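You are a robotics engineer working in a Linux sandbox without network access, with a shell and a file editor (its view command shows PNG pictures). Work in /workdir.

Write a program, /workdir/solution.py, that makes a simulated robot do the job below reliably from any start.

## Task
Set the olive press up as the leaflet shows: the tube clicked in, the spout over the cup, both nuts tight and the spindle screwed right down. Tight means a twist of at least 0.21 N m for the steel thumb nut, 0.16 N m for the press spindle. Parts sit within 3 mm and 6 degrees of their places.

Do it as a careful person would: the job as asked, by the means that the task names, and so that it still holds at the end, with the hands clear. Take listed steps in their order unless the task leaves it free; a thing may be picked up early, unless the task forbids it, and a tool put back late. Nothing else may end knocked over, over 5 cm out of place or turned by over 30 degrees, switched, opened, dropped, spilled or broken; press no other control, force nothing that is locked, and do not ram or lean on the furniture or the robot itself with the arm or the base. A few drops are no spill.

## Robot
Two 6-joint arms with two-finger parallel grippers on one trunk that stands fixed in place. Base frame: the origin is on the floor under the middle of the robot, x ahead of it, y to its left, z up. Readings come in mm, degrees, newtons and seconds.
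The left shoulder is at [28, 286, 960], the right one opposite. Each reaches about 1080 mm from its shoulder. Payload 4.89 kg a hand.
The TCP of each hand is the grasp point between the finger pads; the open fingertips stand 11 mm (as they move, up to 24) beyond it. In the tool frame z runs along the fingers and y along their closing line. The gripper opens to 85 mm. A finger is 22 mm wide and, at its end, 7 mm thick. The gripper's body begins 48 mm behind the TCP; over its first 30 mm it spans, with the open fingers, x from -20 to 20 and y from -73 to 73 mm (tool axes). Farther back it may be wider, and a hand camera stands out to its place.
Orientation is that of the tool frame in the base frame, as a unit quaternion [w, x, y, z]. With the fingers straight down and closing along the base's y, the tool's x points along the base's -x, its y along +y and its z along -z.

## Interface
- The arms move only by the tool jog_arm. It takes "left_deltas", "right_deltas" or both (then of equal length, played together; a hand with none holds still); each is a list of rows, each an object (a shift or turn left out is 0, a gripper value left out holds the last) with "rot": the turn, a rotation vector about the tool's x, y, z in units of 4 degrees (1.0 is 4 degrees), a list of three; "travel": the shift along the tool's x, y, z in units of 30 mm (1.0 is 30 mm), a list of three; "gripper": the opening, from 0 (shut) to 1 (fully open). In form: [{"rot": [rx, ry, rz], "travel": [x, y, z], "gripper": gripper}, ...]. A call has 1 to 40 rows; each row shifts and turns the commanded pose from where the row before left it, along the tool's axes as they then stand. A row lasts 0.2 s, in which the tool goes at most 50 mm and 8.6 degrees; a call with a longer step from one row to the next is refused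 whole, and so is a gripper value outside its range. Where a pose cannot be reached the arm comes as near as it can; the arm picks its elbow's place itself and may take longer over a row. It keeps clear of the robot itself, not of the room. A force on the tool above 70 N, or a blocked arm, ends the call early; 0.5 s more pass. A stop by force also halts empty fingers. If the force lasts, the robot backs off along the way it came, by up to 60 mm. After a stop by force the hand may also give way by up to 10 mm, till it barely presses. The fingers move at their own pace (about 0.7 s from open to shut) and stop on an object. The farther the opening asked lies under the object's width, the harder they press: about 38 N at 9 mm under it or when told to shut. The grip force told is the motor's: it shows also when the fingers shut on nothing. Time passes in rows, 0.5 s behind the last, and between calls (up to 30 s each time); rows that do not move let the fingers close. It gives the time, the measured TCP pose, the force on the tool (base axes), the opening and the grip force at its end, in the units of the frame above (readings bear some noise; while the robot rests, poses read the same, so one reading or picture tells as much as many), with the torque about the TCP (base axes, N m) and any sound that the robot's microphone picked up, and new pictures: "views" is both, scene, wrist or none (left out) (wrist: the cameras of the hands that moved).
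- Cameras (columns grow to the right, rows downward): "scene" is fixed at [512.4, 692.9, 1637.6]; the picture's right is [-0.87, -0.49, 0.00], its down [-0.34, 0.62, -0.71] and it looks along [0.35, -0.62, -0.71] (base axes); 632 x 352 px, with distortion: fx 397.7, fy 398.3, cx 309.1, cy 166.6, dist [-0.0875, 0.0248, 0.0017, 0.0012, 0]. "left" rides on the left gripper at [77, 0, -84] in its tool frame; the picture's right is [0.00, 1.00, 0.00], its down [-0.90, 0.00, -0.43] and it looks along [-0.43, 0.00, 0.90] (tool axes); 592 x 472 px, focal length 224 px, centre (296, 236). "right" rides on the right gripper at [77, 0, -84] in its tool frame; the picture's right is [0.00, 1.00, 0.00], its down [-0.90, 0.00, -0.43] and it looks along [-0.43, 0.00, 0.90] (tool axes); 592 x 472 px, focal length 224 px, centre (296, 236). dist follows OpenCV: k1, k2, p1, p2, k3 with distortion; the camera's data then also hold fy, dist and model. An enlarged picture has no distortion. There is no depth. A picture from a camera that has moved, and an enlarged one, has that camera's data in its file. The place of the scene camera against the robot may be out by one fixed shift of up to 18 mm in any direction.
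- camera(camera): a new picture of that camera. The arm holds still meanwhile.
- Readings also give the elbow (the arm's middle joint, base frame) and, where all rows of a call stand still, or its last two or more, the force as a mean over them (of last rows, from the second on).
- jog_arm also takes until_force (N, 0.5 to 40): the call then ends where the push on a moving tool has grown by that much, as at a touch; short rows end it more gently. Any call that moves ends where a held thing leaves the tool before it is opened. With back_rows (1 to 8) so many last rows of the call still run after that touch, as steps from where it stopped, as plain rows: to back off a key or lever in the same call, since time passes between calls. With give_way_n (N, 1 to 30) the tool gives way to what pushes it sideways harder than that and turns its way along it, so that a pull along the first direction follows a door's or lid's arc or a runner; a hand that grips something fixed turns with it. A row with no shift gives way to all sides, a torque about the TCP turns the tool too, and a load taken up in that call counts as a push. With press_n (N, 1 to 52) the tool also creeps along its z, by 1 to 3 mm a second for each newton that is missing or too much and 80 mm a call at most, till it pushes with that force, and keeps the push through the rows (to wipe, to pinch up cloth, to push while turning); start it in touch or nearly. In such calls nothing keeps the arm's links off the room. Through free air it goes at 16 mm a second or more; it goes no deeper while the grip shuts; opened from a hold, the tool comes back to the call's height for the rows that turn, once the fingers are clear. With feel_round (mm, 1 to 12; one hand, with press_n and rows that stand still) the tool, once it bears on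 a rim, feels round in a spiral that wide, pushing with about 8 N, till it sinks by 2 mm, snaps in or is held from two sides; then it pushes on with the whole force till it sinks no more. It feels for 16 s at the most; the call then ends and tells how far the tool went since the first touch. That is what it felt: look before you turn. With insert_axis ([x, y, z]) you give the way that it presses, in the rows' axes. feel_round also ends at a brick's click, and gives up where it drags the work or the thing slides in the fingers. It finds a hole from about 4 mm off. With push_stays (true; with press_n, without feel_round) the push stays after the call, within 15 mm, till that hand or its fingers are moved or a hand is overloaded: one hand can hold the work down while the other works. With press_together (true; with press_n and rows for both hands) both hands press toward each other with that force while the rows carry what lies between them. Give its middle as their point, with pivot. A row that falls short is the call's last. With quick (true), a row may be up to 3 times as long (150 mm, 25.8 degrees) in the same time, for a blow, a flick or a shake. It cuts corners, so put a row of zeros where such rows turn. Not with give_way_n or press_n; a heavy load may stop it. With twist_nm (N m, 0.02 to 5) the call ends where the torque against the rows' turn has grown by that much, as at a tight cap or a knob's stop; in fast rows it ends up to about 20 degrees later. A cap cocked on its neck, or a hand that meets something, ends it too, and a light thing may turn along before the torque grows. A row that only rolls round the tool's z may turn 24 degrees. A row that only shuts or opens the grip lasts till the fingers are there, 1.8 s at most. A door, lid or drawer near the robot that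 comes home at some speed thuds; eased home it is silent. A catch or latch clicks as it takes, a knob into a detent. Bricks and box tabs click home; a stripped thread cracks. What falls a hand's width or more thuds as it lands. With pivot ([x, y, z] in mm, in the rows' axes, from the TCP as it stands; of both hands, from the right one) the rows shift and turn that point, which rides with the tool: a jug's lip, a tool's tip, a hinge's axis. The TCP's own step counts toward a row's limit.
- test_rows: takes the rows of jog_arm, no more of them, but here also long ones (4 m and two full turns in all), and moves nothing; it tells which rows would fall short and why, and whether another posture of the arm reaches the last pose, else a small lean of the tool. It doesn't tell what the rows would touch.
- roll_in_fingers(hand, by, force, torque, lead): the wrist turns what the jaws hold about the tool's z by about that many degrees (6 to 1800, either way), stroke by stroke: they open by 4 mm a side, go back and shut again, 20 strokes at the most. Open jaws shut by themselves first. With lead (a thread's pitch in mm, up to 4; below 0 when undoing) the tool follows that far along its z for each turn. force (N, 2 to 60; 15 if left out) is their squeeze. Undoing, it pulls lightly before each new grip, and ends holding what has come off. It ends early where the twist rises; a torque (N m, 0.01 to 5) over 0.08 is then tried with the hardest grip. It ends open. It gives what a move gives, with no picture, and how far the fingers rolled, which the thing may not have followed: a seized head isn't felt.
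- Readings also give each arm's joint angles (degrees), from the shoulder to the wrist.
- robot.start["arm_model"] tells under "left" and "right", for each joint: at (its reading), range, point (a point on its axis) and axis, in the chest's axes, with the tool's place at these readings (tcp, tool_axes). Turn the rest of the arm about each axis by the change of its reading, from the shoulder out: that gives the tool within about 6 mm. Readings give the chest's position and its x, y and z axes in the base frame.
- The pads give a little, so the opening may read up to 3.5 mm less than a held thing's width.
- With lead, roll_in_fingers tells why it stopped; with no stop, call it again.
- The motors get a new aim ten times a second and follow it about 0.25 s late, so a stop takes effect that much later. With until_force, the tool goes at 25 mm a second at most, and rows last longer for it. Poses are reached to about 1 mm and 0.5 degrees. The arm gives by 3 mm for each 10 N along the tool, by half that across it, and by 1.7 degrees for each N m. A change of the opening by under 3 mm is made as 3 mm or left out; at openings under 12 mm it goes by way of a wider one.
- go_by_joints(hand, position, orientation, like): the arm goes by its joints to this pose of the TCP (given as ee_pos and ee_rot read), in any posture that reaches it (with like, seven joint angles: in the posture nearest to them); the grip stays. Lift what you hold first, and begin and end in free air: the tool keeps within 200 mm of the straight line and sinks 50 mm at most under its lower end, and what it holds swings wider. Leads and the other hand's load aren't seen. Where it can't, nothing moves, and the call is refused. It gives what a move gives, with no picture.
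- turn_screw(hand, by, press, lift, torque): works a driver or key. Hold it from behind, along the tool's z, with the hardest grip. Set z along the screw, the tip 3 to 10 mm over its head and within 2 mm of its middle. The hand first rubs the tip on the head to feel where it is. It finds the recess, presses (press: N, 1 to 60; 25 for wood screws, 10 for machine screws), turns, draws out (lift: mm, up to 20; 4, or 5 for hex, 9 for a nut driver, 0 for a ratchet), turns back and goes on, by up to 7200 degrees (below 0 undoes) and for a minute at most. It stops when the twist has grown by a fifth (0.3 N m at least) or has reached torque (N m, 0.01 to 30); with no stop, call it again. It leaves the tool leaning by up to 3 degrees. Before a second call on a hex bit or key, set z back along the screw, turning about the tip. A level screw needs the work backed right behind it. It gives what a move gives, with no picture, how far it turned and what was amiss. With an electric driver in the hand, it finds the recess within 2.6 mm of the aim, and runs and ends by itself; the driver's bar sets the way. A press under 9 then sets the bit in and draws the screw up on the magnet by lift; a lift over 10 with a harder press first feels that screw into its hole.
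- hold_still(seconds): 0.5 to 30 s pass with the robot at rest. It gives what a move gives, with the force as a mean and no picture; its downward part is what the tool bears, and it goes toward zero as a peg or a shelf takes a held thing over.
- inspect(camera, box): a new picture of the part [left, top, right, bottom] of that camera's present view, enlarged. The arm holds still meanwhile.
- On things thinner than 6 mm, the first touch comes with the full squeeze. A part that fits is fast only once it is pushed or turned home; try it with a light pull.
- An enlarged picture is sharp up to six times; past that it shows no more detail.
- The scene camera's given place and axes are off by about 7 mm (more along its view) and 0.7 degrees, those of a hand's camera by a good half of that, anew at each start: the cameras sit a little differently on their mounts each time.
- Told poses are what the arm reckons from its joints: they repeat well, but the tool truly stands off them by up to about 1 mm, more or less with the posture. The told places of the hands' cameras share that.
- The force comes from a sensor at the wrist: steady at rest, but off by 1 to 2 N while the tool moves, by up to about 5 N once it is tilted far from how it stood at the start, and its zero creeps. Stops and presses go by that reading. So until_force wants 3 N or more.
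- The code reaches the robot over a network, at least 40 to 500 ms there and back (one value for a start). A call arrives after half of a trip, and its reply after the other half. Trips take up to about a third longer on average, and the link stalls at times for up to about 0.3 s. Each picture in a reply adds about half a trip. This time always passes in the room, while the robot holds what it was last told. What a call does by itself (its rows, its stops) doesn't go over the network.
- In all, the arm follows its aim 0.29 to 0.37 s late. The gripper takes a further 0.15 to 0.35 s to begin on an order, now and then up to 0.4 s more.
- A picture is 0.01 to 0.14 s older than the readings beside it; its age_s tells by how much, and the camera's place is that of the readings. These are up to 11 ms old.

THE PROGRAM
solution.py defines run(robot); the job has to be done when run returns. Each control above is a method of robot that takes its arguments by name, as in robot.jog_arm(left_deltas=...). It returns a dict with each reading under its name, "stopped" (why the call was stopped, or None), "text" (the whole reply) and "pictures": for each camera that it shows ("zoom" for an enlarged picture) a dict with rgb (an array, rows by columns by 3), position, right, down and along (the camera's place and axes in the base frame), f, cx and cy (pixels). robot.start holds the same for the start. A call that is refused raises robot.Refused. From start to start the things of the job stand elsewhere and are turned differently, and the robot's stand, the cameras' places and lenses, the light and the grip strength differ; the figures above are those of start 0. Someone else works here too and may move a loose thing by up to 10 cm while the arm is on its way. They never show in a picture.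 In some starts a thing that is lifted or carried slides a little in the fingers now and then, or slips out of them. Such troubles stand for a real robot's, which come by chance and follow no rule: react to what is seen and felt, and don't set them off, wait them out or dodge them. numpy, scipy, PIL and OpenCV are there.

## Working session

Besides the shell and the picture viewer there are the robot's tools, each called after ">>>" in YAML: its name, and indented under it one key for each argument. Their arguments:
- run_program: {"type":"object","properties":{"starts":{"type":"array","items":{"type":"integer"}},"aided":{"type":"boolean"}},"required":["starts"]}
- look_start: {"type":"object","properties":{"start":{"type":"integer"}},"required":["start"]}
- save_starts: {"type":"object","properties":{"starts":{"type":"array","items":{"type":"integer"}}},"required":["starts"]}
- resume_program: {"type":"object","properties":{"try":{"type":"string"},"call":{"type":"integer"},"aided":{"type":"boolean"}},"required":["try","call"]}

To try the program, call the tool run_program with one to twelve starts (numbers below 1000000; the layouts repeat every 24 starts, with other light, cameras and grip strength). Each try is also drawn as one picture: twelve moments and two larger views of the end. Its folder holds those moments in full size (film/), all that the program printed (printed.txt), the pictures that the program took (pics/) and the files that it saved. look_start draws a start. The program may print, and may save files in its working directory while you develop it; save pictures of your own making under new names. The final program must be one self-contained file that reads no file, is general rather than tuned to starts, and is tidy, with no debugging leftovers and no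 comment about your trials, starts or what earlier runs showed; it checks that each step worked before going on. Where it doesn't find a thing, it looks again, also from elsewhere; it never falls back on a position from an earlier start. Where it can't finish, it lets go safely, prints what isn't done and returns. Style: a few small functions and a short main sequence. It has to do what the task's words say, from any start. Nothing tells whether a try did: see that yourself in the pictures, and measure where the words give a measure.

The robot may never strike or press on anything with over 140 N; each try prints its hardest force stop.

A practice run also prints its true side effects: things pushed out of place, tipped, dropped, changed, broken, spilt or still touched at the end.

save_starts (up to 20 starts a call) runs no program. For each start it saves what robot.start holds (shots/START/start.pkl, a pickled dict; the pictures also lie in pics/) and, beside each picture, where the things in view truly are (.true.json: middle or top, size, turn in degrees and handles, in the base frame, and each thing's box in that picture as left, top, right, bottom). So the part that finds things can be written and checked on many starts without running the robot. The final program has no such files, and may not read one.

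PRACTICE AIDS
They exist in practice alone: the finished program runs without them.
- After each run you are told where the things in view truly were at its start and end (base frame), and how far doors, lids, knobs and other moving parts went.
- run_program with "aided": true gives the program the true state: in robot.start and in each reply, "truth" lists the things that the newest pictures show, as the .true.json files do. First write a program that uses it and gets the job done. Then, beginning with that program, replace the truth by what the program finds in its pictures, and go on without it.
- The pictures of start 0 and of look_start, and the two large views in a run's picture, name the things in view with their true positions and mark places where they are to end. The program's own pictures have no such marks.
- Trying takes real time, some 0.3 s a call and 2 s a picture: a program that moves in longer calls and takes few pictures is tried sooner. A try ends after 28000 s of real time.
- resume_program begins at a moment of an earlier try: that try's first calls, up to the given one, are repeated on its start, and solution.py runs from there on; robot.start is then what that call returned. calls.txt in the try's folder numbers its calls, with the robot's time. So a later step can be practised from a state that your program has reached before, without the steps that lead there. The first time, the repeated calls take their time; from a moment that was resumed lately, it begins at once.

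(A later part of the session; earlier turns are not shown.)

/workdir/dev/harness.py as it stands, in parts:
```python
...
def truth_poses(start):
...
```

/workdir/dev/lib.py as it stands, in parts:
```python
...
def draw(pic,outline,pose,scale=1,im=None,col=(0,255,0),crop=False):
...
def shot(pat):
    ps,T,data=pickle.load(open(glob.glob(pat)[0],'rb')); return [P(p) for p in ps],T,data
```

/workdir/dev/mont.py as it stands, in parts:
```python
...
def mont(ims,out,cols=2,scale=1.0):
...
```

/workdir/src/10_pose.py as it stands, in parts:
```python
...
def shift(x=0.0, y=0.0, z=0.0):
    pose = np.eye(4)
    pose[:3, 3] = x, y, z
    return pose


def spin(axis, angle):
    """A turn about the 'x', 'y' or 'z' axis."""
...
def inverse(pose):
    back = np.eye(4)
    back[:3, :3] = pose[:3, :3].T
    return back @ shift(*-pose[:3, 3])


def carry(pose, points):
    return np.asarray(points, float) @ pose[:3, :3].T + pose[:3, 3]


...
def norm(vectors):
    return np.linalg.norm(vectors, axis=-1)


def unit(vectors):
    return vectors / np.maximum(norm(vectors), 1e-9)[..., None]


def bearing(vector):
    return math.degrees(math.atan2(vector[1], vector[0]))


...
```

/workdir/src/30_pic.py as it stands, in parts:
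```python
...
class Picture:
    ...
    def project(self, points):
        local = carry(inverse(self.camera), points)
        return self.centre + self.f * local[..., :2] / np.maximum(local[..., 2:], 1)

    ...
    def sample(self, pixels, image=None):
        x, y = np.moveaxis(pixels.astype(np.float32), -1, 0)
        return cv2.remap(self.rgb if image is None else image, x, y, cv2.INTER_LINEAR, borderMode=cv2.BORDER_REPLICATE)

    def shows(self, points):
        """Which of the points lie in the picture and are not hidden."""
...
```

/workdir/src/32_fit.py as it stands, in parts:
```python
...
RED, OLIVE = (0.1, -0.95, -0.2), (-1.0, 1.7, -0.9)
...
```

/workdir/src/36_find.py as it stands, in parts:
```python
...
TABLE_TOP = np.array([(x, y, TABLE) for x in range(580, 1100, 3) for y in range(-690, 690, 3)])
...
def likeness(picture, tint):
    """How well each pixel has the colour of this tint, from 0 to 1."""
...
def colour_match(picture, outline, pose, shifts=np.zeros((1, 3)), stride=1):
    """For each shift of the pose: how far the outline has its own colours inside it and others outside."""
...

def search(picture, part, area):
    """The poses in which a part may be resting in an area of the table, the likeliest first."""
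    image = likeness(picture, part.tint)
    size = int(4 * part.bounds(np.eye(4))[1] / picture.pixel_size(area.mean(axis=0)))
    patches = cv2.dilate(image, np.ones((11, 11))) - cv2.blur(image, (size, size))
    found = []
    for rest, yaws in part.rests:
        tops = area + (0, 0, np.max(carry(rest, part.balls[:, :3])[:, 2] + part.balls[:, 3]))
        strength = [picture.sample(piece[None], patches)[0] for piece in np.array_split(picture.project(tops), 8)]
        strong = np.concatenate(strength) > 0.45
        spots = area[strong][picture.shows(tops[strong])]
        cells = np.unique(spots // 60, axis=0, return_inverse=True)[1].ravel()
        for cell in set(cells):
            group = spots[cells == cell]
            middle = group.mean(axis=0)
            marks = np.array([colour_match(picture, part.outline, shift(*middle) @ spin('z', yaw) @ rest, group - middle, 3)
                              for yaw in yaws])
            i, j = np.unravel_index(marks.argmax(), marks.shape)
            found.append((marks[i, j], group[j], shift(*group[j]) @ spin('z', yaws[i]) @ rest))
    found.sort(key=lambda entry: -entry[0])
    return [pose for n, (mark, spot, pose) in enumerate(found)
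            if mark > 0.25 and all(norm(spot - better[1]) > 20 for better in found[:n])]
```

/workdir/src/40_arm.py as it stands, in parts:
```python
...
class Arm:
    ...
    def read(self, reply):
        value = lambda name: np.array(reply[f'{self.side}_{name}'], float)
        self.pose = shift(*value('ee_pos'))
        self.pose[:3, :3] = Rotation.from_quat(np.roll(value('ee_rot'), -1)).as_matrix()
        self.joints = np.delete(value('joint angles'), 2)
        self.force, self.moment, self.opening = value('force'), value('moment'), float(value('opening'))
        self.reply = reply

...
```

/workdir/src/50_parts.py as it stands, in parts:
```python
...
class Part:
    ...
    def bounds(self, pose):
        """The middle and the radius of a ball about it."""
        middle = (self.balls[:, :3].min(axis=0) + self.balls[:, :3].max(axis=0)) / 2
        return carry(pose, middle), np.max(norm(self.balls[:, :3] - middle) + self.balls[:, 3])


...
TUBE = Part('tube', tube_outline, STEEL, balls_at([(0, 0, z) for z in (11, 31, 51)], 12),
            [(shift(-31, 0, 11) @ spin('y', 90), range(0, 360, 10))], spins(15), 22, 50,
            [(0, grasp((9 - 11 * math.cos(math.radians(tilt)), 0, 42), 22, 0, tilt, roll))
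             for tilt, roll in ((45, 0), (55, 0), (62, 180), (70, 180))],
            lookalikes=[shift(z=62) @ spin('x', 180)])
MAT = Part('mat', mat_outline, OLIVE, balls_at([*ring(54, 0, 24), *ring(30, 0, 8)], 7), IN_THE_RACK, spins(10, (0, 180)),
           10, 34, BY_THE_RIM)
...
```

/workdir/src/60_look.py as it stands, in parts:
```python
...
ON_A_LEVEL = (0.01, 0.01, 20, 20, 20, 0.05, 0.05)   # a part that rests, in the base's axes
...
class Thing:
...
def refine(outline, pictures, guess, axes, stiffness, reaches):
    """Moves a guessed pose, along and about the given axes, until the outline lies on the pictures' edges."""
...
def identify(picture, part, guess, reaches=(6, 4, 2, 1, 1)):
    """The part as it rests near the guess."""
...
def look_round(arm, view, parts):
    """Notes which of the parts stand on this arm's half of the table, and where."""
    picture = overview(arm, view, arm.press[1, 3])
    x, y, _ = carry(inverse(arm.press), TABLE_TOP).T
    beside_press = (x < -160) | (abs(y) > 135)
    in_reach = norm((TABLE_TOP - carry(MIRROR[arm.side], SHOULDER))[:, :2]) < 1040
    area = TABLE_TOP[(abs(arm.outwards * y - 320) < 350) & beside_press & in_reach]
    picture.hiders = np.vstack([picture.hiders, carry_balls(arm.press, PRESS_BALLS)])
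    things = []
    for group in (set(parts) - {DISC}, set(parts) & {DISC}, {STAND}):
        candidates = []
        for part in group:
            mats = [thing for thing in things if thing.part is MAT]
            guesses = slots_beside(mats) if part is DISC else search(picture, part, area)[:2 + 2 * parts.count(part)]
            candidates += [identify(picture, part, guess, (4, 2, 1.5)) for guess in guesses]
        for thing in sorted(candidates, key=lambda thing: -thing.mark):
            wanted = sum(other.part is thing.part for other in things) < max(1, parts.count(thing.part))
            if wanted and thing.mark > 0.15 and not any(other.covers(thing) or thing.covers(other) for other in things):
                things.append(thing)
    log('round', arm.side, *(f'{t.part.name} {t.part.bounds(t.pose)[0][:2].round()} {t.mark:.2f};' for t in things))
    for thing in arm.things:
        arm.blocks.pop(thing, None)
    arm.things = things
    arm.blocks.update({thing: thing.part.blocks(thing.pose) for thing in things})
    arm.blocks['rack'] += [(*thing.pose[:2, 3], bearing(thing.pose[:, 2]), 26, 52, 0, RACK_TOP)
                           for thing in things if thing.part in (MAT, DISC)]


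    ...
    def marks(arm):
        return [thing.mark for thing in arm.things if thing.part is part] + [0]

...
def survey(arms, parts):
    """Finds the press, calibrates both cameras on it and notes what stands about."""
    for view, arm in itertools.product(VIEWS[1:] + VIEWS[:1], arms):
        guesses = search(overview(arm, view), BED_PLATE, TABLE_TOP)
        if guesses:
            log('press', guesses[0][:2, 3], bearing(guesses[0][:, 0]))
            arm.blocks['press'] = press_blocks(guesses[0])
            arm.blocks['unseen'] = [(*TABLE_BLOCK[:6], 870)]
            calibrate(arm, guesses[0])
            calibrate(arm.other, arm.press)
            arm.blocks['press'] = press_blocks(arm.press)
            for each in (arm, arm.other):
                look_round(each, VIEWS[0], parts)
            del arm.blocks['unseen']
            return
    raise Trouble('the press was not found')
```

```bash
cd /workdir && cat dev/harness.py dev/t5.py dev/lib.py dev/mont.py dev/f2.py dev/mock.py; ls runs | tail -30; head -40 tab.txt
```

```text
import pickle, os, time
np.set_printoptions(suppress=True, precision=2, linewidth=200)
_LOG = open('log.txt', 'w')
_ST = dict(calls=0, clock=0, n=0, truth=None)
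def log(*a):
    _LOG.write(f"[{_ST['calls']} {_ST['clock']:.0f}s] " + ' '.join(f'{x:.2f}' if isinstance(x, float) else str(x) for x in a) + '\n'); _LOG.flush()
class Wrap:
    def __init__(s, robot): s._r = robot; s.start = _ST['start'] = robot.start; s.Refused = robot.Refused
    def __getattr__(s, k):
        f = getattr(s._r, k)
        def g(**kw):
            _ST['calls'] += 1
            r = f(**kw)
            _ST['clock'] = r.get('clock', _ST['clock'])
            if r.get('truth'): _ST['truth'] = r['truth']
            for l in r.get('text', '').split('\n'):
                if l and not l.startswith(('clock', 'left', 'right', 'chest')) and k != 'inspect' and 'as much as was asked' not in l: log('   TEXT', l[:230])
            return r
        return g
def _slim(p):
    d = dict(vars(p)); d['rgb'] = d['rgb'].astype(np.uint8); return d
def _shot(tag, pictures, items, data=None):
    _ST['n'] += 1; ims = []
    for pic in pictures:
        im = np.ascontiguousarray(pic.rgb[..., ::-1].astype(np.uint8))
        for outline, pose in items:
            e = outline(carry(inverse(pose), pic.camera[:3, 3])); X = carry(pose, e[:, :3])
            for u, k in zip(pic.project(X), pic.shows(X)):
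                cv2.circle(im, tuple(int(round(a * 8)) for a in np.clip(u, -999, 9999)), 8, (0, 255, 0) if k else (255, 0, 255), -1, cv2.LINE_AA, 3)
        cv2.putText(im, f"{_ST['calls']} {tag}", (4, 20), 0, 0.7, (0, 255, 255), 2); ims.append(im)
    name = f"f{_ST['calls']:04d}_{tag.split()[0]}"
    cv2.imwrite(name + '.jpg', np.hstack(ims))
    pickle.dump(([_slim(p) for p in pictures], [T for _, T in items], data), open(name + '.pkl', 'wb'))
_PICS = []
_snap = Arm.snap
def _snap2(self, *a):
    _PICS.append(_snap(self, *a)); del _PICS[:-4]; return _PICS[-1]
Arm.snap = _snap2
_look_at, _look_round, _check_hold = look_at, look_round, check_hold
def look_at(arm, part, guess, *a, **k):
    t = _look_at(arm, part, guess, *a, **k); _shot(f'look_{part.name} {t.mark:.2f}', _PICS[-1:], [(part.outline, t.pose)], guess); return t
def look_round(arm, *a):
    _look_round(arm, *a); _shot('round', _PICS[-1:], [(t.part.outline, t.pose) for t in arm.things], arm.press)
def check_hold(arm, part, observer=None):
    guess = arm.pose @ arm.held
    try: return _check_hold(arm, part, observer)
    finally:
        if arm.held is not None: _shot(f'hold_{part.name}', _PICS[-2 if observer else -1:], [(part.outline, arm.pose @ arm.held)], (guess, arm.pose))
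def truth(*names):
    return [(t['centre'], t['yaw'], t['tilt']) for t in _ST['truth'] or [] if t['name'].split()[-1] in names]
_KEYS = ('load', 'correction', 'aim', 'mount', 'press', 'held', 'pose', 'joints', 'opening', 'wood', 'rest')
def save_state(name, arms, extra=None):
    log('STATE', name)
    arms = sorted(arms, key=lambda A: A.side)
    things = [[(t.part.name, t.pose, t.mark) for t in A.things] for A in arms]
    pickle.dump(dict(calls=_ST['calls'], blocks={k: v for k, v in arms[0].blocks.items() if isinstance(k, str)}, things=things, extra=extra,
                     arms=[{k: getattr(A, k) for k in _KEYS} for A in arms], start={k: v for k, v in _ST['start'].items() if k != 'truth'}), open(f'state_{name}.pkl', 'wb'))
def load_state(robot, path):
    st = pickle.load(open(path, 'rb'))
    robot.start = _ST['start'] = st['start']
    L, R = Arm(robot, 'left', st['blocks']), Arm(robot, 'right', st['blocks']); L.other, R.other = R, L
    for A, d, things in zip((L, R), st['arms'], st['things']):
        A.__dict__.update(d); A.things = [Thing(globals()[n.upper()], T, m) for n, T, m in things]
        A.blocks.update({t: t.part.blocks(t.pose) for t in A.things})
    _ST['calls'] = st['calls']
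    return L, R, st['extra']
def truth_poses(start):
    import json, glob
    seen = {}
    if not isinstance(start, int): seen = {(t['name'], tuple(t['centre'])): t for t in start}
    for f in glob.glob(f'/workdir/shots/{start}/pics/*.true.json') if isinstance(start, int) else []:
        for t in json.load(open(f))['things']: seen[(t['name'], tuple(t['centre']))] = t
    out = {}
    for (n, c), t in sorted(seen.items()):
        n = n if n == 'spindle block' else n.split()[-1]
        T = shift(*c) @ spin('z', t['yaw'])
        T = dict(pan=T @ spin('z', 90) @ shift(14.5, 0, -12), beam=T @ spin('z', 90) @ shift(z=-12), tube=T @ spin('y', 90) @ shift(z=-31),
                 spindle=T @ spin('z', -90) @ spin('y', t['tilt']) @ spin('z', 90) @ shift(z=-36.5), mat=T @ spin('z', 90) @ spin('y', 90), disc=T @ spin('z', 90) @ spin('y', 90)).get(n, T @ shift(z=740 - c[2]))
        out.setdefault(n, []).append(T)
    return out
def new_cell(robot):
    blocks = {'table': [TABLE_BLOCK], 'unseen': [(*TABLE_BLOCK[:6], 945)], 'rack': []}
    L, R = Arm(robot, 'left', blocks), Arm(robot, 'right', blocks); L.other, R.other = R, L
    return L, R
def run(robot):
    robot = Wrap(robot)
    L, R = new_cell(robot); arms = (R, L)
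    parts = [CUP, PAN, TUBE, MAT, MAT, DISC, MAT, MAT, BLOCK, BEAM, NUT, NUT, SPINDLE]
    survey(arms, parts)
    save_state('cal', arms)
    for part, seat in ((CUP, shift(RING_X, 0, BOARD)), (PAN, shift(0, 0, BED)), (TUBE, shift(0, 0, BED + 3))):
        for _ in range(3):
            try:
                A, goal = bring(arms, part, parts, seat); break
            except Trouble as e: log('TROUBLE', e)
        check_hold(A, part)
        save_state('over_' + part.name, arms, goal)
        tool = goal @ inverse(A.held)
        if part is TUBE:
            lower(A, tool, 22)
            A.jog([{}] * 10, press_n=45, feel_round=3, insert_axis=list(-A.pose[2, :3]))
            log('push', A.pose[:3, 3] - tool[:3, 3], A.force, A.moment, list(A.reply))
            check_hold(A, part)
        else:
            lower(A, tool, 12)
        release(A, part)
        t = look_at(A, part, goal); log('placed', between(goal, t.pose), t.mark, truth(part.name))
        A.blocks[part.name] = part.blocks(goal); parts.remove(part)
        save_state(part.name, arms)
import glob,pickle,sys,json
sys.path.insert(0,'/workdir/dev')
from mont import mont
exec(''.join(open(f).read() for f in sorted(glob.glob('/workdir/src/*.py'))))
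np.set_printoptions(suppress=True,precision=2,linewidth=170)
def P(d):
    p=Picture.__new__(Picture); p.__dict__.update(d); p.rgb=p.rgb.astype(np.float32); return p
def draw(pic,outline,pose,scale=1,im=None,col=(0,255,0),crop=False):
    if im is None: im=cv2.resize(pic.rgb[...,::-1].astype(np.uint8),None,fx=scale,fy=scale,interpolation=cv2.INTER_CUBIC)
    e=outline(carry(inverse(pose),pic.camera[:3,3])); X=carry(pose,e[:,:3]); s=pic.shows(X)
    U=(pic.project(X)+0.5)*scale-0.5
    for u,k in zip(U,s):
        cv2.circle(im,tuple(int(round(a*8)) for a in np.clip(u,-999,9999)),8,col if k else (255,0,255),-1,cv2.LINE_AA,3)
    if crop:
        a=np.maximum(U.min(0)-crop,0).astype(int); b=(U.max(0)+crop).astype(int); im=im[a[1]:b[1],a[0]:b[0]]
    return im
exec('def truth_poses'+open('/workdir/dev/harness.py').read().split('def truth_poses')[1].split('def new_cell')[0])
def startpic(s,side):
    d=pickle.load(open(f'/workdir/shots/{s}/start.pkl','rb')); p=Picture(d['pictures'][side],np.eye(4),np.empty((0,4))); return p
def log(*a): print(*(f'{x:.2f}' if isinstance(x,float) else x for x in a))
_ST={}
exec('def load_state'+open('/workdir/dev/harness.py').read().split('def load_state')[1].split('def truth_poses')[0])
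def state(p): return load_state(type('R',(),{})(),p)
def shot(pat):
    ps,T,data=pickle.load(open(glob.glob(pat)[0],'rb')); return [P(p) for p in ps],T,data
import sys,cv2,numpy as np,pickle
def mont(ims,out,cols=2,scale=1.0):
    ims=[cv2.resize(i,None,fx=scale,fy=scale,interpolation=cv2.INTER_CUBIC if scale>1 else cv2.INTER_AREA) if scale!=1 else i for i in ims]
    h=max(i.shape[0] for i in ims); w=max(i.shape[1] for i in ims)
    rows=(len(ims)+cols-1)//cols
    M=np.zeros((rows*h,cols*w,3),np.uint8)
    for k,i in enumerate(ims):
        if i.ndim==2: i=cv2.cvtColor(i,cv2.COLOR_GRAY2BGR)
        M[k//cols*h:k//cols*h+i.shape[0],k%cols*w:k%cols*w+i.shape[1]]=i
    cv2.imwrite(out,M)
if __name__=='__main__':
    out,cols,scale=sys.argv[1],int(sys.argv[2]),float(sys.argv[3])
    mont([cv2.imread(f) for f in sys.argv[4:]],out,cols,scale)
exec(open('/workdir/dev/lib.py').read())
import time
for s in (0,21,18):
    d=pickle.load(open(f'runs/010_start{s}/cal.pkl','rb')); wood=wood_colour(P(d['right_over'][0]))
    for k in('right0','right3'):
        p=P(d[k]); p.wood=wood; t=time.time(); c=search(p,BED_PLATE,TABLE_TOP); print([(T[:2,3].round().tolist(),round(bearing(T[:,0])),round(float(colour_match(p,bed_outline,T)[0]),2)) for T in c[:2]],round(time.time()-t,1))
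ims=[]
for f in sorted(glob.glob('runs/012_start*/over.pkl'))[int(sys.argv[1]):int(sys.argv[2])]:
    d=pickle.load(open(f,'rb')); tp=truth_poses(d['truth']); y0={26:50,28:-50,32:-50,34:-100,37:-50,40:-50,43:-100,47:50}[int(f[14:16])]
    for k in('left','right'):
        p=P(d[k+'_over']); p.wood=wood_colour(p); im=None; out=[]
        area=TABLE_TOP[(TABLE_TOP[:,0]<1075)]
        area=area[np.array([abs(area[:,0]-830)>120,abs(area[:,1]-y0)>135]).any(0)&(abs(area[:,1]-y0)<670)&((area[:,1]>y0)==(k=='left'))]
        mats=[]
        for part in (CUP,PAN,TUBE,BEAM,MAT,DISC,BLOCK,NUT,SPINDLE,STAND):
            t=time.time(); keep=[]; n={'mat':4,'nut':2}.get(part.name,1)
            gs=search(p,part,area) if part is not DISC else [T for M in mats for z in(-52,52) for T in [M@shift(z=z)] if all(norm(T[:3,3]-K[:3,3])>25 for K in mats)]
            for T in gs:
                mid=part.bounds(T)[0]
                if len(keep)<n+2 and all(norm(mid-part.bounds(K)[0])>25 for *_,K in keep):
                    T,sh=refine(part.outline,[p],T,shift(*mid),ON_A_LEVEL,(4,2,1.5))
                    keep.append((colour_match(p,part.outline,T)[0],sh,T))
            keep.sort(key=lambda e:-e[0]*e[1])
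            if part is MAT: mats=[T for m,s,T in keep[:4] if m>.5]
            real=lambda T:any(norm(part.bounds(T)[0]-part.bounds(K)[0])<(14 if part is not SPINDLE else 45) for K in tp.get({'stand':'spindle block'}.get(part.name,part.name),[]))
            out.append(f"{part.name} "+','.join(f"{'*' if real(T) else ''}{m*100:.0f}/{s*100:.0f}" for m,s,T in keep[:n+1] if m*s>.15 or real(T)))
            for m,s,T in keep[:n]:
                if m*s>.3: im=draw(p,part.outline,T,1,im)
        print(f[14:16],k[0],'; '.join(o for o in out if not o.endswith(' '))); ims.append(im)
mont(ims[::2]+ims[1::2],'/tmp/o.jpg',len(ims)//2,0.8)
"""kinematic mock: python3 dev/mock.py START"""
import sys,pickle,runpy,os,numpy as np
from scipy.spatial.transform import Rotation as Rot
S=runpy.run_path('/workdir/solution.py')
class Mock:
    class Refused(Exception): pass
    def __init__(s,n):
        s.start=pickle.load(open(f'/workdir/shots/{n}/start.pkl','rb')); s.T={}; s.q={}; s.g={}; s.t=0; s.calls=0; s.pics=0
        for h in('left','right'):
            s.q[h]=np.delete(s.start[h+'_joint angles'],2); s.T[h]=S['forward'](h,s.q[h])[0]; s.g[h]=85.
    def reply(s):
        r=dict(stopped=None,text='',clock=s.t); s.calls+=1
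        for h in s.T:
            r.update({h+'_ee_pos':s.T[h][:3,3],h+'_ee_rot':np.roll(Rot.from_matrix(s.T[h][:3,:3]).as_quat(),1),h+'_joint angles':np.insert(s.q[h],2,0),h+'_force':[0,0,0],h+'_moment':[0,0,0],h+'_opening':s.g[h],h+'_grasp_force':0})
        return r
    def jog_arm(s,left_deltas=None,right_deltas=None,**k):
        for h,rows in(('left',left_deltas),('right',right_deltas)):
            for r in rows or []:
                t=np.array(r.get('travel',[0,0,0]))*30; w=np.array(r.get('rot',[0,0,0]))*4
                m=3 if k.get('quick') else 1
                assert np.linalg.norm(t)<=50*m and np.linalg.norm(w)<=8.6*m and len(rows)<=40,(t,w)
                s.T[h]=s.T[h]@S['nudge'](np.r_[t,w]); s.t+=.2
                q=S['backward'](h,s.T[h],s.q[h][4]<0)
                if q is None: print('mock: unreachable',h,s.T[h][:3,3].round(),s.q[h].round())
                else: s.q[h]=q
                if 'gripper' in r: s.g[h]=85*r['gripper']
        s.t+=.7
        return s.reply()
    def go_by_joints(s,hand,position,orientation,like):
        s.q[hand]=np.delete(like,2); s.T[hand]=S['forward'](hand,s.q[hand])[0]; return s.reply()
    def hold_still(s,seconds): return s.reply()
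    def inspect(s,camera,box):
        assert 0<=box[0]<box[2]<=592 and 0<=box[1]<box[3]<=472,box
        s.pics+=1
        return dict(pictures=dict(zoom=s.start['pictures'][camera]))
if __name__=='__main__':
    os.makedirs('/tmp/mock',exist_ok=True); os.chdir('/tmp/mock')
    m=Mock(int(sys.argv[1])); S['run'](m); print('mock time',round(m.t),'calls',m.calls,'pics',m.pics)
002_start1
004_start0
005_start0
006_start0
007_start0
008_start0
009_start0
009_start18
009_start21
010_start0
010_start18
010_start21
011_start0
012_start26
012_start28
012_start32
012_start34
012_start37
012_start40
012_start43
012_start47
013_start0
== 0 [ 512.4  692.9 1637.6] [534.7, 167.5, 1170.3] [531.1, -272.0, 1137.0] [-0.2, -0.1, 960.0] 223.8 223.8
    blue tasting cup [898.0, 396.0, 763.0] [54.0, 54.0, 46.0] -112.0 0 [740.0, 786.0] 
    centre tube [692.0, 248.0, 751.0] [22.0, 22.0, 62.0] 73.0 90 [740.0, 762.0] 
    press spindle [727.0, -472.0, 781.0] [55.0, 48.0, 73.0] -97.0 0 [745.0, 818.0] 
    red cross beam [1030.0, 297.0, 752.0] [250.0, 40.0, 24.0] 66.0 0 [740.0, 764.0] 
    spouted oil pan [830.0, 234.0, 752.0] [150.0, 179.0, 24.0] -97.0 0 [740.0, 764.0] 
    steel press disc [871.0, -450.0, 806.0] [120.0, 120.0, 4.0] -16.0 90 [732.0, 879.0] 
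    steel thumb nut [656.0, -437.0, 748.0] [30.0, 30.0, 17.0] -103.0 0 [740.0, 757.0] 
    steel thumb nut [723.0, -400.0, 748.0] [30.0, 30.0, 17.0] -131.0 0 [740.0, 757.0] 
    wooden pressure block [708.0, -277.0, 758.0] [116.0, 116.0, 36.0] -121.0 0 [740.0, 776.0] 
    woven press mat [885.0, -400.0, 806.0] [120.0, 120.0, 10.0] -16.0 90 [732.0, 879.0] 
    woven press mat [899.0, -350.0, 806.0] [120.0, 120.0, 10.0] -16.0 90 [732.0, 879.0] 
    woven press mat [913.0, -300.0, 806.0] [120.0, 120.0, 10.0] -16.0 90 [732.0, 879.0] 
    woven press mat [927.0, -250.0, 806.0] [120.0, 120.0, 10.0] -16.0 90 [732.0, 879.0] 
== 1 [ 538.3 -804.4 1667.9] [516.2, 219.3, 1104.4] [487.5, -276.6, 1175.4] [0.1, -0.1, 959.9] 223.8 223.8
    blue tasting cup [796.0, 456.0, 763.0] [54.0, 54.0, 46.0] 71.0 0 [740.0, 786.0] 
    centre tube [696.0, 414.0, 751.0] [22.0, 22.0, 62.0] 80.0 90 [740.0, 762.0] 
    press spindle [774.0, -566.0, 757.0] [55.0, 48.0, 73.0] -114.0 74 [724.0, 790.0] 
    red cross beam [977.0, 360.0, 752.0] [250.0, 40.0, 24.0] -155.0 0 [740.0, 764.0] 
    spouted oil pan [726.0, 211.0, 752.0] [150.0, 179.0, 24.0] -81.0 0 [740.0, 764.0] 
    steel press disc [914.0, -453.0, 806.0] [120.0, 120.0, 4.0] -5.0 90 [732.0, 879.0] 
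    steel thumb nut [679.0, -410.0, 748.0] [30.0, 30.0, 17.0] 164.0 0 [740.0, 757.0] 
    steel thumb nut [755.0, -359.0, 748.0] [30.0, 30.0, 17.0] -71.0 0 [740.0, 757.0] 
    wooden pressure block [713.0, -242.0, 758.0] [116.0, 116.0, 36.0] -143.0 0 [740.0, 776.0] 
    woven press mat [919.0, -401.0, 806.0] [120.0, 120.0, 10.0] -5.0 90 [732.0, 879.0] 
    woven press mat [923.0, -349.0, 806.0] [120.0, 120.0, 10.0] -5.0 90 [732.0, 879.0] 
    woven press mat [928.0, -297.0, 806.0] [120.0, 120.0, 10.0] -5.0 90 [732.0, 879.0] 
    woven press mat [933.0, -246.0, 806.0] [120.0, 120.0, 10.0] -5.0 90 [732.0, 879.0] 
== 2 [ 158.4 -980.9 2212. ] [536.6, 270.9, 1140.0] [566.4, -256.4, 1090.2] [-0.0, -0.0, 959.9] 223.8 223.8
    blue tasting cup [851.0, 450.0, 763.0] [54.0, 54.0, 46.0] -118.0 0 [740.0, 786.0] 
    centre tube [735.0, 498.0, 751.0] [22.0, 22.0, 62.0] -74.0 90 [740.0, 762.0] 
    press spindle [721.0, -377.0, 776.0] [55.0, 48.0, 73.0] 80.0 0 [740.0, 813.0] 
    red cross beam [990.0, 434.0, 752.0] [250.0, 40.0, 24.0] 90.0 0 [740.0, 764.0] 
    spindle block [685.0, -370.0, 755.0] [56.0, 56.0, 30.0] -108.0 0 [740.0, 770.0] 
    spouted oil pan [719.0, 306.0, 752.0] [150.0, 179.0, 24.0] -80.0 0 [740.0, 764.0] 
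    steel press disc [936.0, -339.0, 806.0] [120.0, 120.0, 4.0] 5.0 90 [732.0, 879.0] 
    steel thumb nut [646.0, -257.0, 748.0] [30.0, 30.0, 17.0] 146.0 0 [740.0, 757.0] 
    steel thumb nut [779.0, -250.0, 748.0] [30.0, 30.0, 17.0] 120.0 0 [740.0, 757.0] 
    wooden pressure block [659.0, -138.0, 758.0] [116.0, 116.0, 36.0] -17.0 0 [740.0, 776.0] 
    woven press mat [916.0, -132.0, 806.0] [120.0, 120.0, 10.0] 5.0 90 [732.0, 879.0] 
```

View /workdir/start0/pics/000_scene.png

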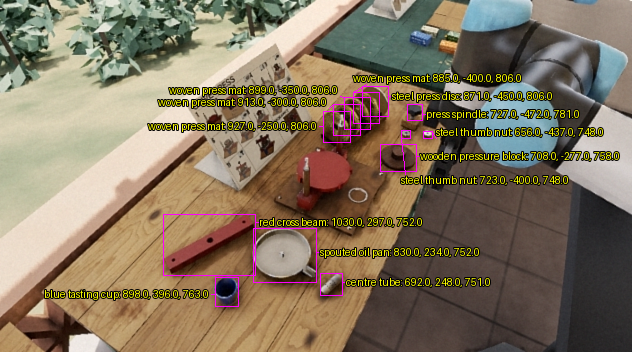

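```bash
cd /workdir && ls runs/013_start0 runs/013_start0/film runs/012_start26 && cat runs/013_start0/log.txt | cut -c1-260
```

```text
runs/012_start26:
calls.txt
film
film.png
log.txt
over.pkl
pics
printed.txt
solution.py

runs/013_start0:
calls.txt
f0033_round.jpg
f0033_round.pkl
f0037_round.jpg
f0037_round.pkl
f0039_round.jpg
f0039_round.pkl
f0040_look_cup.jpg
f0040_look_cup.pkl
f0044_look_cup.jpg
f0044_look_cup.pkl
f0054_hold_cup.jpg
f0054_hold_cup.pkl
f0063_look_cup.jpg
f0063_look_cup.pkl
f0067_round.jpg
f0067_round.pkl
f0068_look_pan.jpg
f0068_look_pan.pkl
f0072_look_pan.jpg
f0072_look_pan.pkl
f0085_hold_pan.jpg
f0085_hold_pan.pkl
f0091_look_pan.jpg
f0091_look_pan.pkl
f0095_round.jpg
f0095_round.pkl
f0096_look_tube.jpg
f0096_look_tube.pkl
f0100_look_tube.jpg
f0100_look_tube.pkl
f0104_round.jpg
f0104_round.pkl
f0105_look_tube.jpg
f0105_look_tube.pkl
f0109_look_tube.jpg
f0109_look_tube.pkl
f0113_round.jpg
f0113_round.pkl
f0114_look_tube.jpg
f0114_look_tube.pkl
f0118_look_tube.jpg
f0118_look_tube.pkl
f0127_hold_tube.jpg
f0127_hold_tube.pkl
f0135_hold_tube.jpg
f0135_hold_tube.pkl
f0138_look_tube.jpg
f0138_look_tube.pkl
film
film.png
log.txt
pics
printed.txt
solution.py
state_cal.pkl
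state_cup.pkl
state_over_cup.pkl
state_over_pan.pkl
state_over_tube.pkl
state_pan.pkl
state_tube.pkl

runs/013_start0/film:
00_0s.png
01_19s.png
02_40s.png
03_66s.png
04_94s.png
05_139s.png
06_154s.png
07_189s.png
08_210s.png
09_256s.png
10_292s.png
11_336s.png
[4 6s] press [868. -51.] 0.00
[16 33s] calibrate right [ 1.82 -0.5   0.   -1.52  0.66  4.84 -0.02  0.13  0.27] 0.87
[29 68s] calibrate left [ 0.07  0.9   0.01  1.62 -1.87 -3.23 -0.19  0.15 -0.09] 0.86
[33 76s] round right spindle [ 727. -475.] 0.76; mat [ 884. -402.] 0.63; nut [ 657. -438.] 0.61; nut [ 724. -401.] 0.57; mat [ 897. -351.] 0.55; tube [1076.  -53.] 0.47; mat [ 911. -302.] 0.39; block [ 709. -280.] 0.33; disc [ 869. -452.] 0.45;
[37 98s] round left beam [1030.  298.] 0.87; pan [829. 233.] 0.84; tube [692. 247.] 0.73; cup [897. 395.] 0.72; nut [953. -48.] 0.37;
[37 98s] STATE cal
[39 116s] round left beam [1030.  297.] 0.89; cup [898. 395.] 0.85; pan [830. 233.] 0.74; tube [692. 247.] 0.69; nut [953. -48.] 0.31;
[40 116s] closer cup [897.89 395.16 740.  ] 0.9474592
[40 116s] plan cup 110.34 [ -8.  59.  53. 112.  90.  -5.] [ 25.  58.  53. 111.  90.  25.]
[44 138s] seen cup [-0.13  0.04 -0.    0.    0.   -1.85] 0.8125
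[49 146s] grip cup 53.20 34.80 [ 0.4 -0.1  0.8] [-0.02  0.05  0.  ]
[51 149s] lifted 53.20 [ 0.5  0.4 -0.7] [-0.06  0.05 -0.03]
[54 154s] hold cup [ 0.9  -1.21  0.11 -0.09  0.81  0.01] 0.80
[54 154s] STATE over_cup
[60 164s] lower [ 0.5  -0.51 -0.02] [1.2 0.5 1.4] [-0.09  0.14  0.02] True
[63 168s] placed [ 0.99 -0.32 -0.    0.    0.    1.46] 0.83024544 [([754.0, -50.0, 777.0], -112.0, 0)]
[63 168s] STATE cup
[67 174s] round left beam [1030.  298.] 0.87; pan [829. 234.] 0.77; tube [692. 247.] 0.69; nut [954. -48.] 0.33; spindle [936. 613.] 0.15;
[68 174s] closer pan [843.72 231.58 740.  ] 0.8344717
[68 174s] plan pan 90.56 [  0.  48.  78. 126.  90.  43.] [ 20.  61.  42. 102.  90.  70.]
[72 195s] seen pan [ 0.09 -0.13  0.   -0.   -0.    0.16] 0.78601074
[80 209s] grip pan 4.10 34.60 [ 0.4 -0.1  0.7] [0.18 0.04 0.13]
[82 212s] lifted 4.10 [ 0.7 -0.3 -3.6] [0.24 0.29 0.01]
[85 218s] hold pan [-0.11  0.05  0.6  -0.53 -0.17  1.58] 0.88
[85 218s] STATE over_pan
[88 223s] lower [-0.1   0.32 -0.6 ] [-0.4 -0.9 -1.5] [0.18 0.16 0.03] True
[91 227s] placed [ 0.13  0.15 -0.   -0.    0.   -0.01] 0.63481164 [([856.0, -50.0, 822.0], -90.0, 0)]
[91 227s] STATE pan
[95 234s] round left beam [1030.  298.] 0.87; tube [692. 248.] 0.64; nut [953. -47.] 0.15;
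[96 234s] closer tube [682.9  217.61 751.  ] 0.692323
[96 234s] plan tube 107.14 [-13.  46.  88. 108.  52.  52.] [ 24.  56.  69. 169.  96.   6.]
[100 251s] seen tube [-0.01 -1.26  0.44 -0.2   0.   -0.03] 0.00
[100 251s] TROUBLE the tube is no longer where it was
[104 258s] round left beam [1030.  298.] 0.87; tube [652. 316.] 0.73;
[105 258s] closer tube [643.92 285.75 751.  ] 0.68085927
[105 258s] plan tube 107.62 [-20.  41.  97. 110.  54.  44.] [ 24.  56.  69. 169.  96.   6.]
[109 275s] seen tube [   0.     -0.12   57.07 -179.38    1.46    0.04] 0.5296658
[109 275s] TROUBLE the tube is no longer where it was
[113 282s] round left beam [1030.  298.] 0.87; tube [653. 315.] 0.68; nut [949. -29.] 0.18; spindle [935. 612.] 0.16; stand [673. 383.] 0.47;
[114 282s] closer tube [644.24 285.55 751.  ] 0.64929694
[114 282s] plan tube 84.41 [-17.  39.  98. 116.  62.  53.] [ 24.  59.  72. 185.  97.   5.]
[118 300s] seen tube [ 0.02  0.67 -1.3   0.47 -0.01 -1.29] 0.6018128
[125 311s] grip tube 21.90 37.90 [-0.2 -0.6 -1.5] [-0.02  0.01 -0.01]
[126 313s]    TEXT stopped in row 4 (left hand): the held thing left the tool; the commanded pose is now the measured one
[126 313s] TROUBLE the left arm did not get through (stopped in row 4 (left hand): the held thing left the tool; the commanded pose is now the measured one)
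[127 313s] hold tube [-2.45  0.26 -2.46 -0.01 -0.18 -0.01] 0.11
[127 313s] STATE over_tube
[133 327s] lower [ 0.47  0.25 -4.26] [ 1.1 -0.9  2.3] [0.04 0.32 0.1 ] False
[134 332s]    TEXT the left tool went since the first touch: [-1.6, 0.0, -8.0]
[134 332s]    TEXT stopped in row 10 (left hand): it sank and bears again, or is held from two sides; the commanded pose is now the measured one
[134 332s] push [ -1.43   0.05 -25.56] [-0.5 -0.8  5. ] [0.11 0.37 0.08] ['stopped', 'text', 'clock', 'left_ee_pos', 'left_ee_rot', 'left_force', 'left_mean force', 'left_moment', 'left_opening', 'left_grasp_force', 'left_joint angles', 'left_elbow', 'right_ee
[135 332s] hold tube [ 0.42 -0.03 -0.2   0.11 -0.43  0.1 ] 0.28
[138 336s] placed [ 7.3   1.19  0.   -0.   -0.    5.7 ] 0.117212534 [([633.0, 345.0, 751.0], 151.0, 90)]
[138 336s] STATE tube
```

```bash
cd /workdir && cat > /tmp/a.py <<'E'
exec(open('/workdir/dev/lib.py').read())
ps,T,press=shot('runs/013_start0/f0033_round.pkl'); p=ps[0]
tp=truth_poses(0)
im=None
for M in tp['mat']:
    print(M[:3,3], colour_match(p,mat_outline,M), identify(p,MAT,M,(4,2,1.5)).mark, p.shows(M[:3,3]+[[0,0,60.]]))
    im=draw(p,mat_outline,M,1.5,im)
x,y,_=carry(inverse(press),TABLE_TOP).T
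area=TABLE_TOP[(abs(-y-320)<350)&((x<-160)|(abs(y)>135))]
for T in search(p,MAT,area): print(T[:3,3],bearing(T[:,2]),colour_match(p,mat_outline,T))
l=cv2.resize((likeness(p,OLIVE)*255).astype(np.uint8),None,fx=1.5,fy=1.5)
mont([im,l],'/tmp/o.jpg',2)
E
python3 /tmp/a.py
```

```text
[ 885. -400.  806.] [0.94] 0.62542176 [ True]
[ 899. -350.  806.] [0.99] 0.5720679 [ True]
[ 913. -300.  806.] [0.92] 0.3876822 [ True]
[ 927. -250.  806.] [0.68] 0.37409753 [ True]
[ 898. -351.  806.] -105.00000000000001 [0.99]
[ 883. -402.  806.] -105.00000000000001 [0.97]
[ 913. -300.  806.] -105.00000000000001 [0.92]
[ 925. -240.  806.] -95.0 [0.5]
[ 835. -387.  806.] -110.00000000000001 [0.4]
[ 916. -423.  806.] -130.0 [0.31]
[ 838. -342.  806.] -90.00000000000001 [0.29]
[ 898. -240.  806.] -80.00000000000001 [0.27]
[ 961. -273.  806.] -145.0 [0.27]
```

View /tmp/o.jpg

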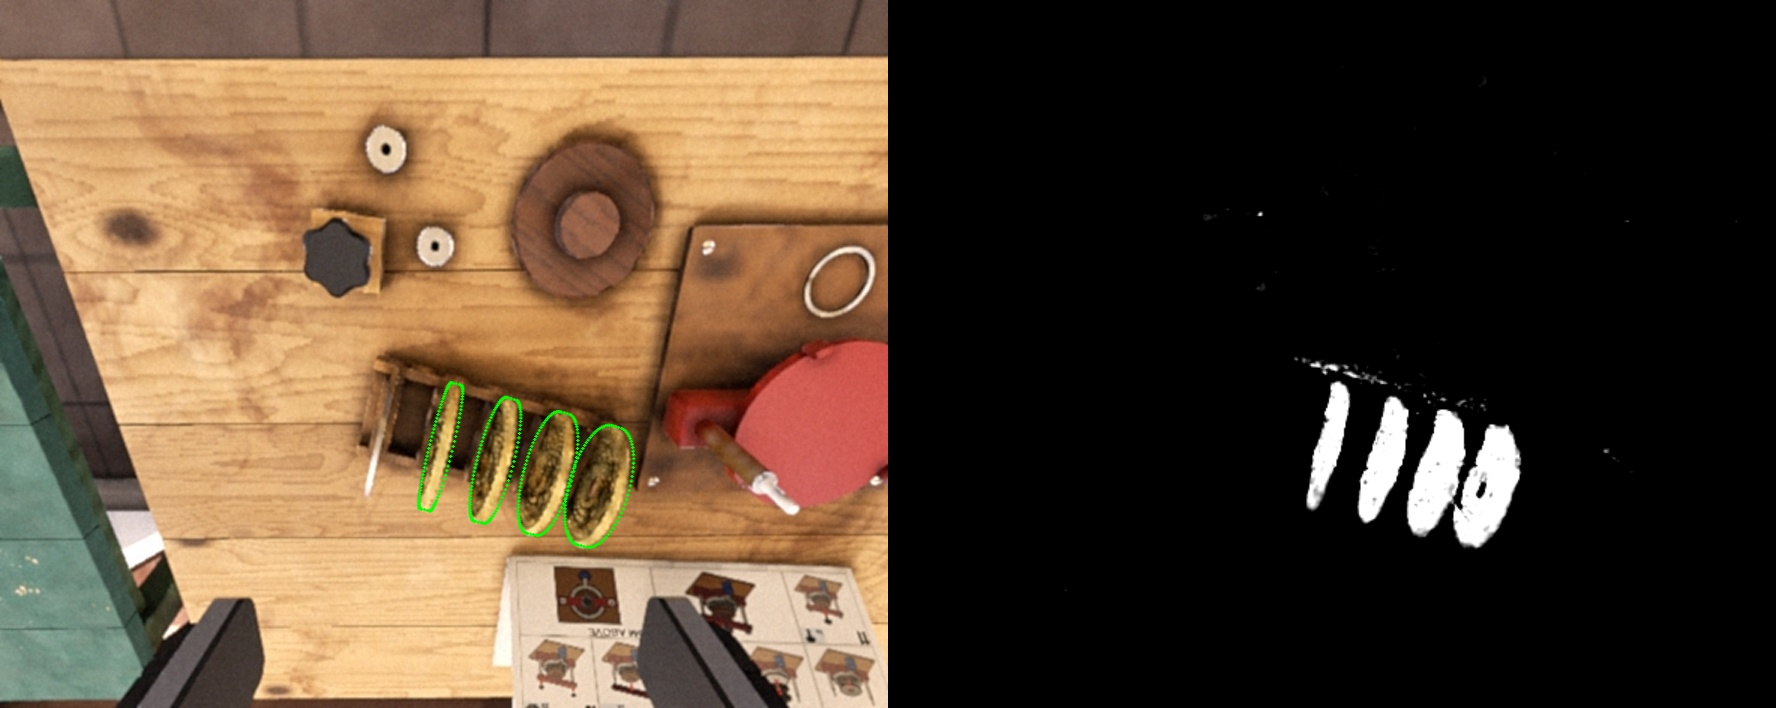

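```bash
cd /workdir && python3 - <<'E'
import re
s=open('src/36_find.py').read()
a=s.index("            i, j = np.unravel_index")
s=s[:a]+'''            found += [(mark, spot, rest, yaws[i]) for mark, i, spot in zip(marks.max(axis=0), marks.argmax(axis=0), group) if mark > 0.25]
    best = []
    for _, spot, rest, yaw in sorted(found, key=lambda entry: -entry[0]):
        if len(best) < count and all(norm(spot - better) > 25 for better, _ in best):
            best.append((spot, shift(*spot) @ spin('z', yaw) @ rest))
    return [pose for _, pose in best]


'''
s=s.replace("def search(picture, part, area):","def search(picture, part, area, count):")
open('src/36_find.py','w').write(s)
s=open('src/60_look.py').read()
s=s.replace("search(picture, part, area)[:2 + 2 * parts.count(part)]","search(picture, part, area, 2 + 2 * parts.count(part))").replace("BED_PLATE, TABLE_TOP)","BED_PLATE, TABLE_TOP, 1)")
open('src/60_look.py','w').write(s)
E
cat > /tmp/a.py <<'E'
exec(open('/workdir/dev/lib.py').read())
ims=[]
for n in (96,105,109,114,118):
    ps,T,g=shot(f'runs/013_start0/f{n:04d}_look_tube.pkl'); p=ps[0]
    ims.append(p.rgb[...,::-1].astype(np.uint8))
mont(ims,'/tmp/o.jpg',3,0.8)
E
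python3 /tmp/a.py
```

```text
(no output)
```

View /tmp/o.jpg

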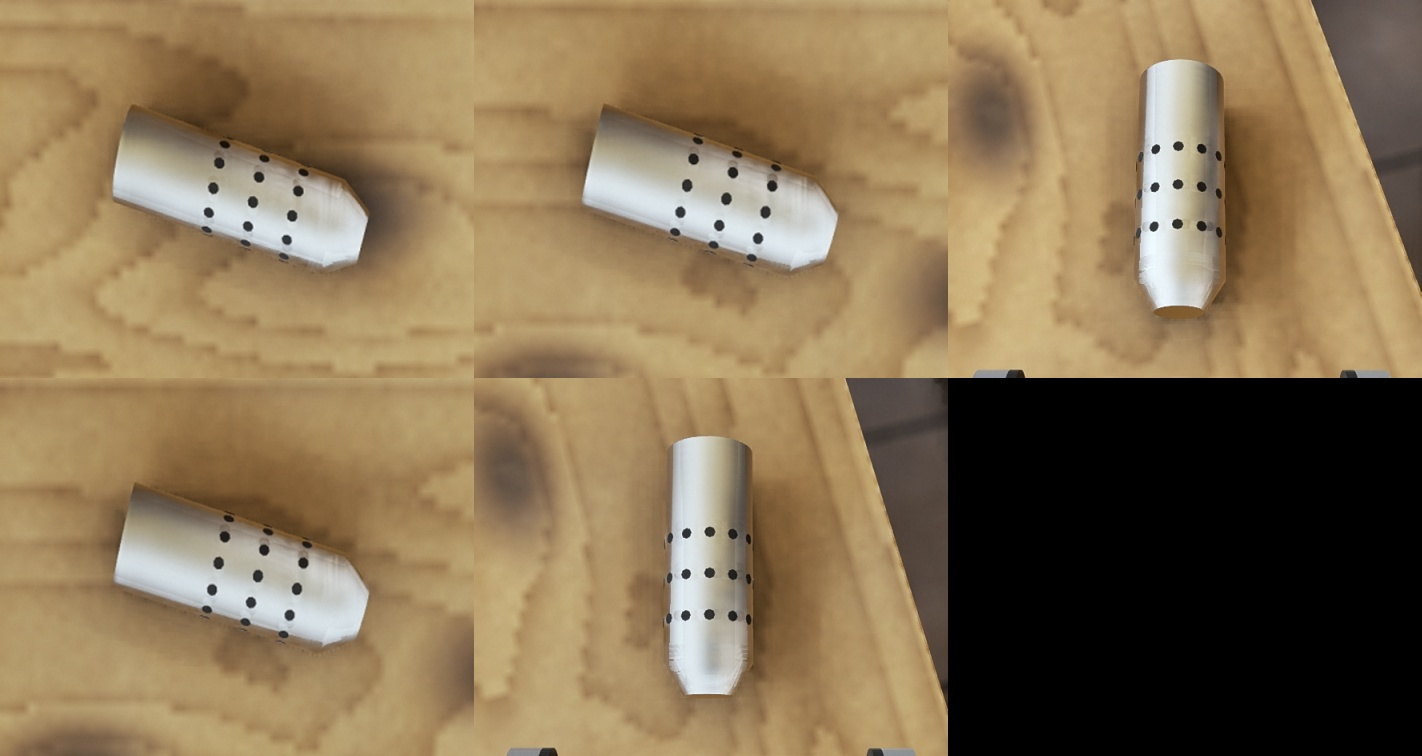

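```bash
cd /workdir && cat > /tmp/a.py <<'E'
exec(open('/workdir/dev/lib.py').read())
for n in (96,105,109,114,118):
    ps,T,g=shot(f'runs/013_start0/f{n:04d}_look_tube.pkl'); p=ps[0]
    G=g if n!=109 else g
    pose,sh=refine(tube_outline,[p],T[0] if n!=109 else g,shift(*TUBE.bounds(g)[0]),ON_A_LEVEL,(6,4,2,1,1))
    A,Z=np.meshgrid(np.arange(0,360,1.),np.arange(0,62,.2))
    X=carry(pose,np.dstack([11*np.cos(np.radians(A)),11*np.sin(np.radians(A)),Z]))
    N=np.dstack([np.cos(np.radians(A)),np.sin(np.radians(A)),0*Z])@pose[:3,:3].T
    vis=np.sum(N*unit(p.camera[:3,3]-X),-1)>.5
    U=p.sample(p.project(X)).mean(-1)
    m=((U<80)&vis).astype(np.uint8)
    k,l,st,c=cv2.connectedComponentsWithStats(m)
    print(n,sh,[(round(a),round(z*.2,1),round(s[3]*.2,1)) for (a,z),s in zip(c[1:],st[1:])])
E
python3 /tmp/a.py
```

```text
96 0.9537037037037037 [(120, np.float64(1.5), np.float64(3.0)), (129, np.float64(1.6), np.float64(0.8)), (127, np.float64(3.2), np.float64(0.6)), (118, np.float64(3.6), np.float64(0.2)), (120, np.float64(4.5), np.float64(0.4)), (118, np.float64(6.2), np.float64(1.6)), (117, np.float64(7.9), np.float64(0.4)), (119, np.float64(15.1), np.float64(11.4)), (122, np.float64(12.0), np.float64(0.2)), (121, np.float64(24.1), np.float64(3.0)), (149, np.float64(24.1), np.float64(2.4)), (179, np.float64(24.1), np.float64(2.4)), (210, np.float64(24.0), np.float64(2.2)), (121, np.float64(34.2), np.float64(2.6)), (150, np.float64(34.1), np.float64(2.4)), (180, np.float64(34.1), np.float64(2.4)), (210, np.float64(34.1), np.float64(2.4)), (121, np.float64(44.2), np.float64(2.6)), (150, np.float64(44.1), np.float64(2.4)), (180, np.float64(44.1), np.float64(2.4)), (211, np.float64(44.1), np.float64(2.2)), (118, np.float64(54.4), np.float64(0.8)), (128, np.float64(59.5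), np.float64(6.4))]
105 0.8148148148148148 [(119, np.float64(2.8), np.float64(8.0)), (115, np.float64(8.6), np.float64(0.2)), (117, np.float64(10.9), np.float64(0.4)), (116, np.float64(12.0), np.float64(1.2)), (115, np.float64(13.3), np.float64(0.4)), (116, np.float64(14.0), np.float64(0.6)), (117, np.float64(24.0), np.float64(2.8)), (142, np.float64(23.9), np.float64(2.6)), (172, np.float64(24.0), np.float64(2.2)), (203, np.float64(24.0), np.float64(2.2)), (230, np.float64(24.0), np.float64(1.8)), (117, np.float64(34.0), np.float64(2.6)), (142, np.float64(34.0), np.float64(2.4)), (172, np.float64(34.0), np.float64(2.6)), (203, np.float64(34.0), np.float64(2.2)), (230, np.float64(34.1), np.float64(1.8)), (117, np.float64(43.9), np.float64(2.8)), (142, np.float64(44.0), np.float64(2.6)), (172, np.float64(44.0), np.float64(2.2)), (203, np.float64(44.0), np.float64(2.2)), (230, np.float64(44.1), np.float64(2.0))]
109 0.7222222222222222 [(123, np.float64(5.7), np.float64(10.0)), (208, np.float64(24.5), np.float64(2.4)), (147, np.float64(24.9), np.float64(2.4)), (177, np.float64(24.7), np.float64(2.4)), (120, np.float64(25.2), np.float64(2.6)), (119, np.float64(35.1), np.float64(2.8)), (146, np.float64(34.8), np.float64(2.6)), (176, np.float64(34.8), np.float64(2.4)), (207, np.float64(34.6), np.float64(2.4)), (118, np.float64(44.9), np.float64(2.8)), (145, np.float64(44.8), np.float64(2.6)), (175, np.float64(44.8), np.float64(2.4)), (206, np.float64(44.7), np.float64(2.4)), (118, np.float64(61.0), np.float64(2.6))]
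114 0.8888888888888888 [(159, np.float64(2.2), np.float64(6.4)), (154, np.float64(6.9), np.float64(0.8)), (154, np.float64(8.2), np.float64(0.2)), (155, np.float64(9.6), np.float64(1.8)), (154, np.float64(11.2), np.float64(0.6)), (154, np.float64(23.9), np.float64(2.0)), (178, np.float64(23.9), np.float64(2.4)), (209, np.float64(23.9), np.float64(2.4)), (239, np.float64(23.8), np.float64(2.2)), (268, np.float64(23.8), np.float64(2.4)), (268, np.float64(33.8), np.float64(2.6)), (179, np.float64(33.9), np.float64(2.4)), (209, np.float64(33.9), np.float64(2.4)), (240, np.float64(33.8), np.float64(2.2)), (155, np.float64(34.0), np.float64(1.8)), (269, np.float64(43.8), np.float64(2.6)), (155, np.float64(43.9), np.float64(2.0)), (179, np.float64(43.9), np.float64(2.4)), (210, np.float64(43.9), np.float64(2.4)), (240, np.float64(43.9), np.float64(2.2))]
118 0.8037383177570093 [(124, np.float64(13.6), np.float64(25.2)), (131, np.float64(23.3), np.float64(0.6)), (145, np.float64(24.7), np.float64(2.8)), (206, np.float64(24.6), np.float64(2.4)), (175, np.float64(24.6), np.float64(2.4)), (122, np.float64(27.8), np.float64(1.0)), (121, np.float64(31.8), np.float64(4.0)), (120, np.float64(34.8), np.float64(3.0)), (145, np.float64(34.7), np.float64(2.8)), (174, np.float64(34.7), np.float64(2.4)), (206, np.float64(34.6), np.float64(2.2)), (119, np.float64(44.8), np.float64(2.6)), (144, np.float64(44.7), np.float64(2.4)), (174, np.float64(44.7), np.float64(2.4)), (205, np.float64(44.7), np.float64(2.4)), (116, np.float64(57.4), np.float64(0.2)), (124, np.float64(59.0), np.float64(0.2)), (135, np.float64(61.4), np.float64(0.2))]
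```

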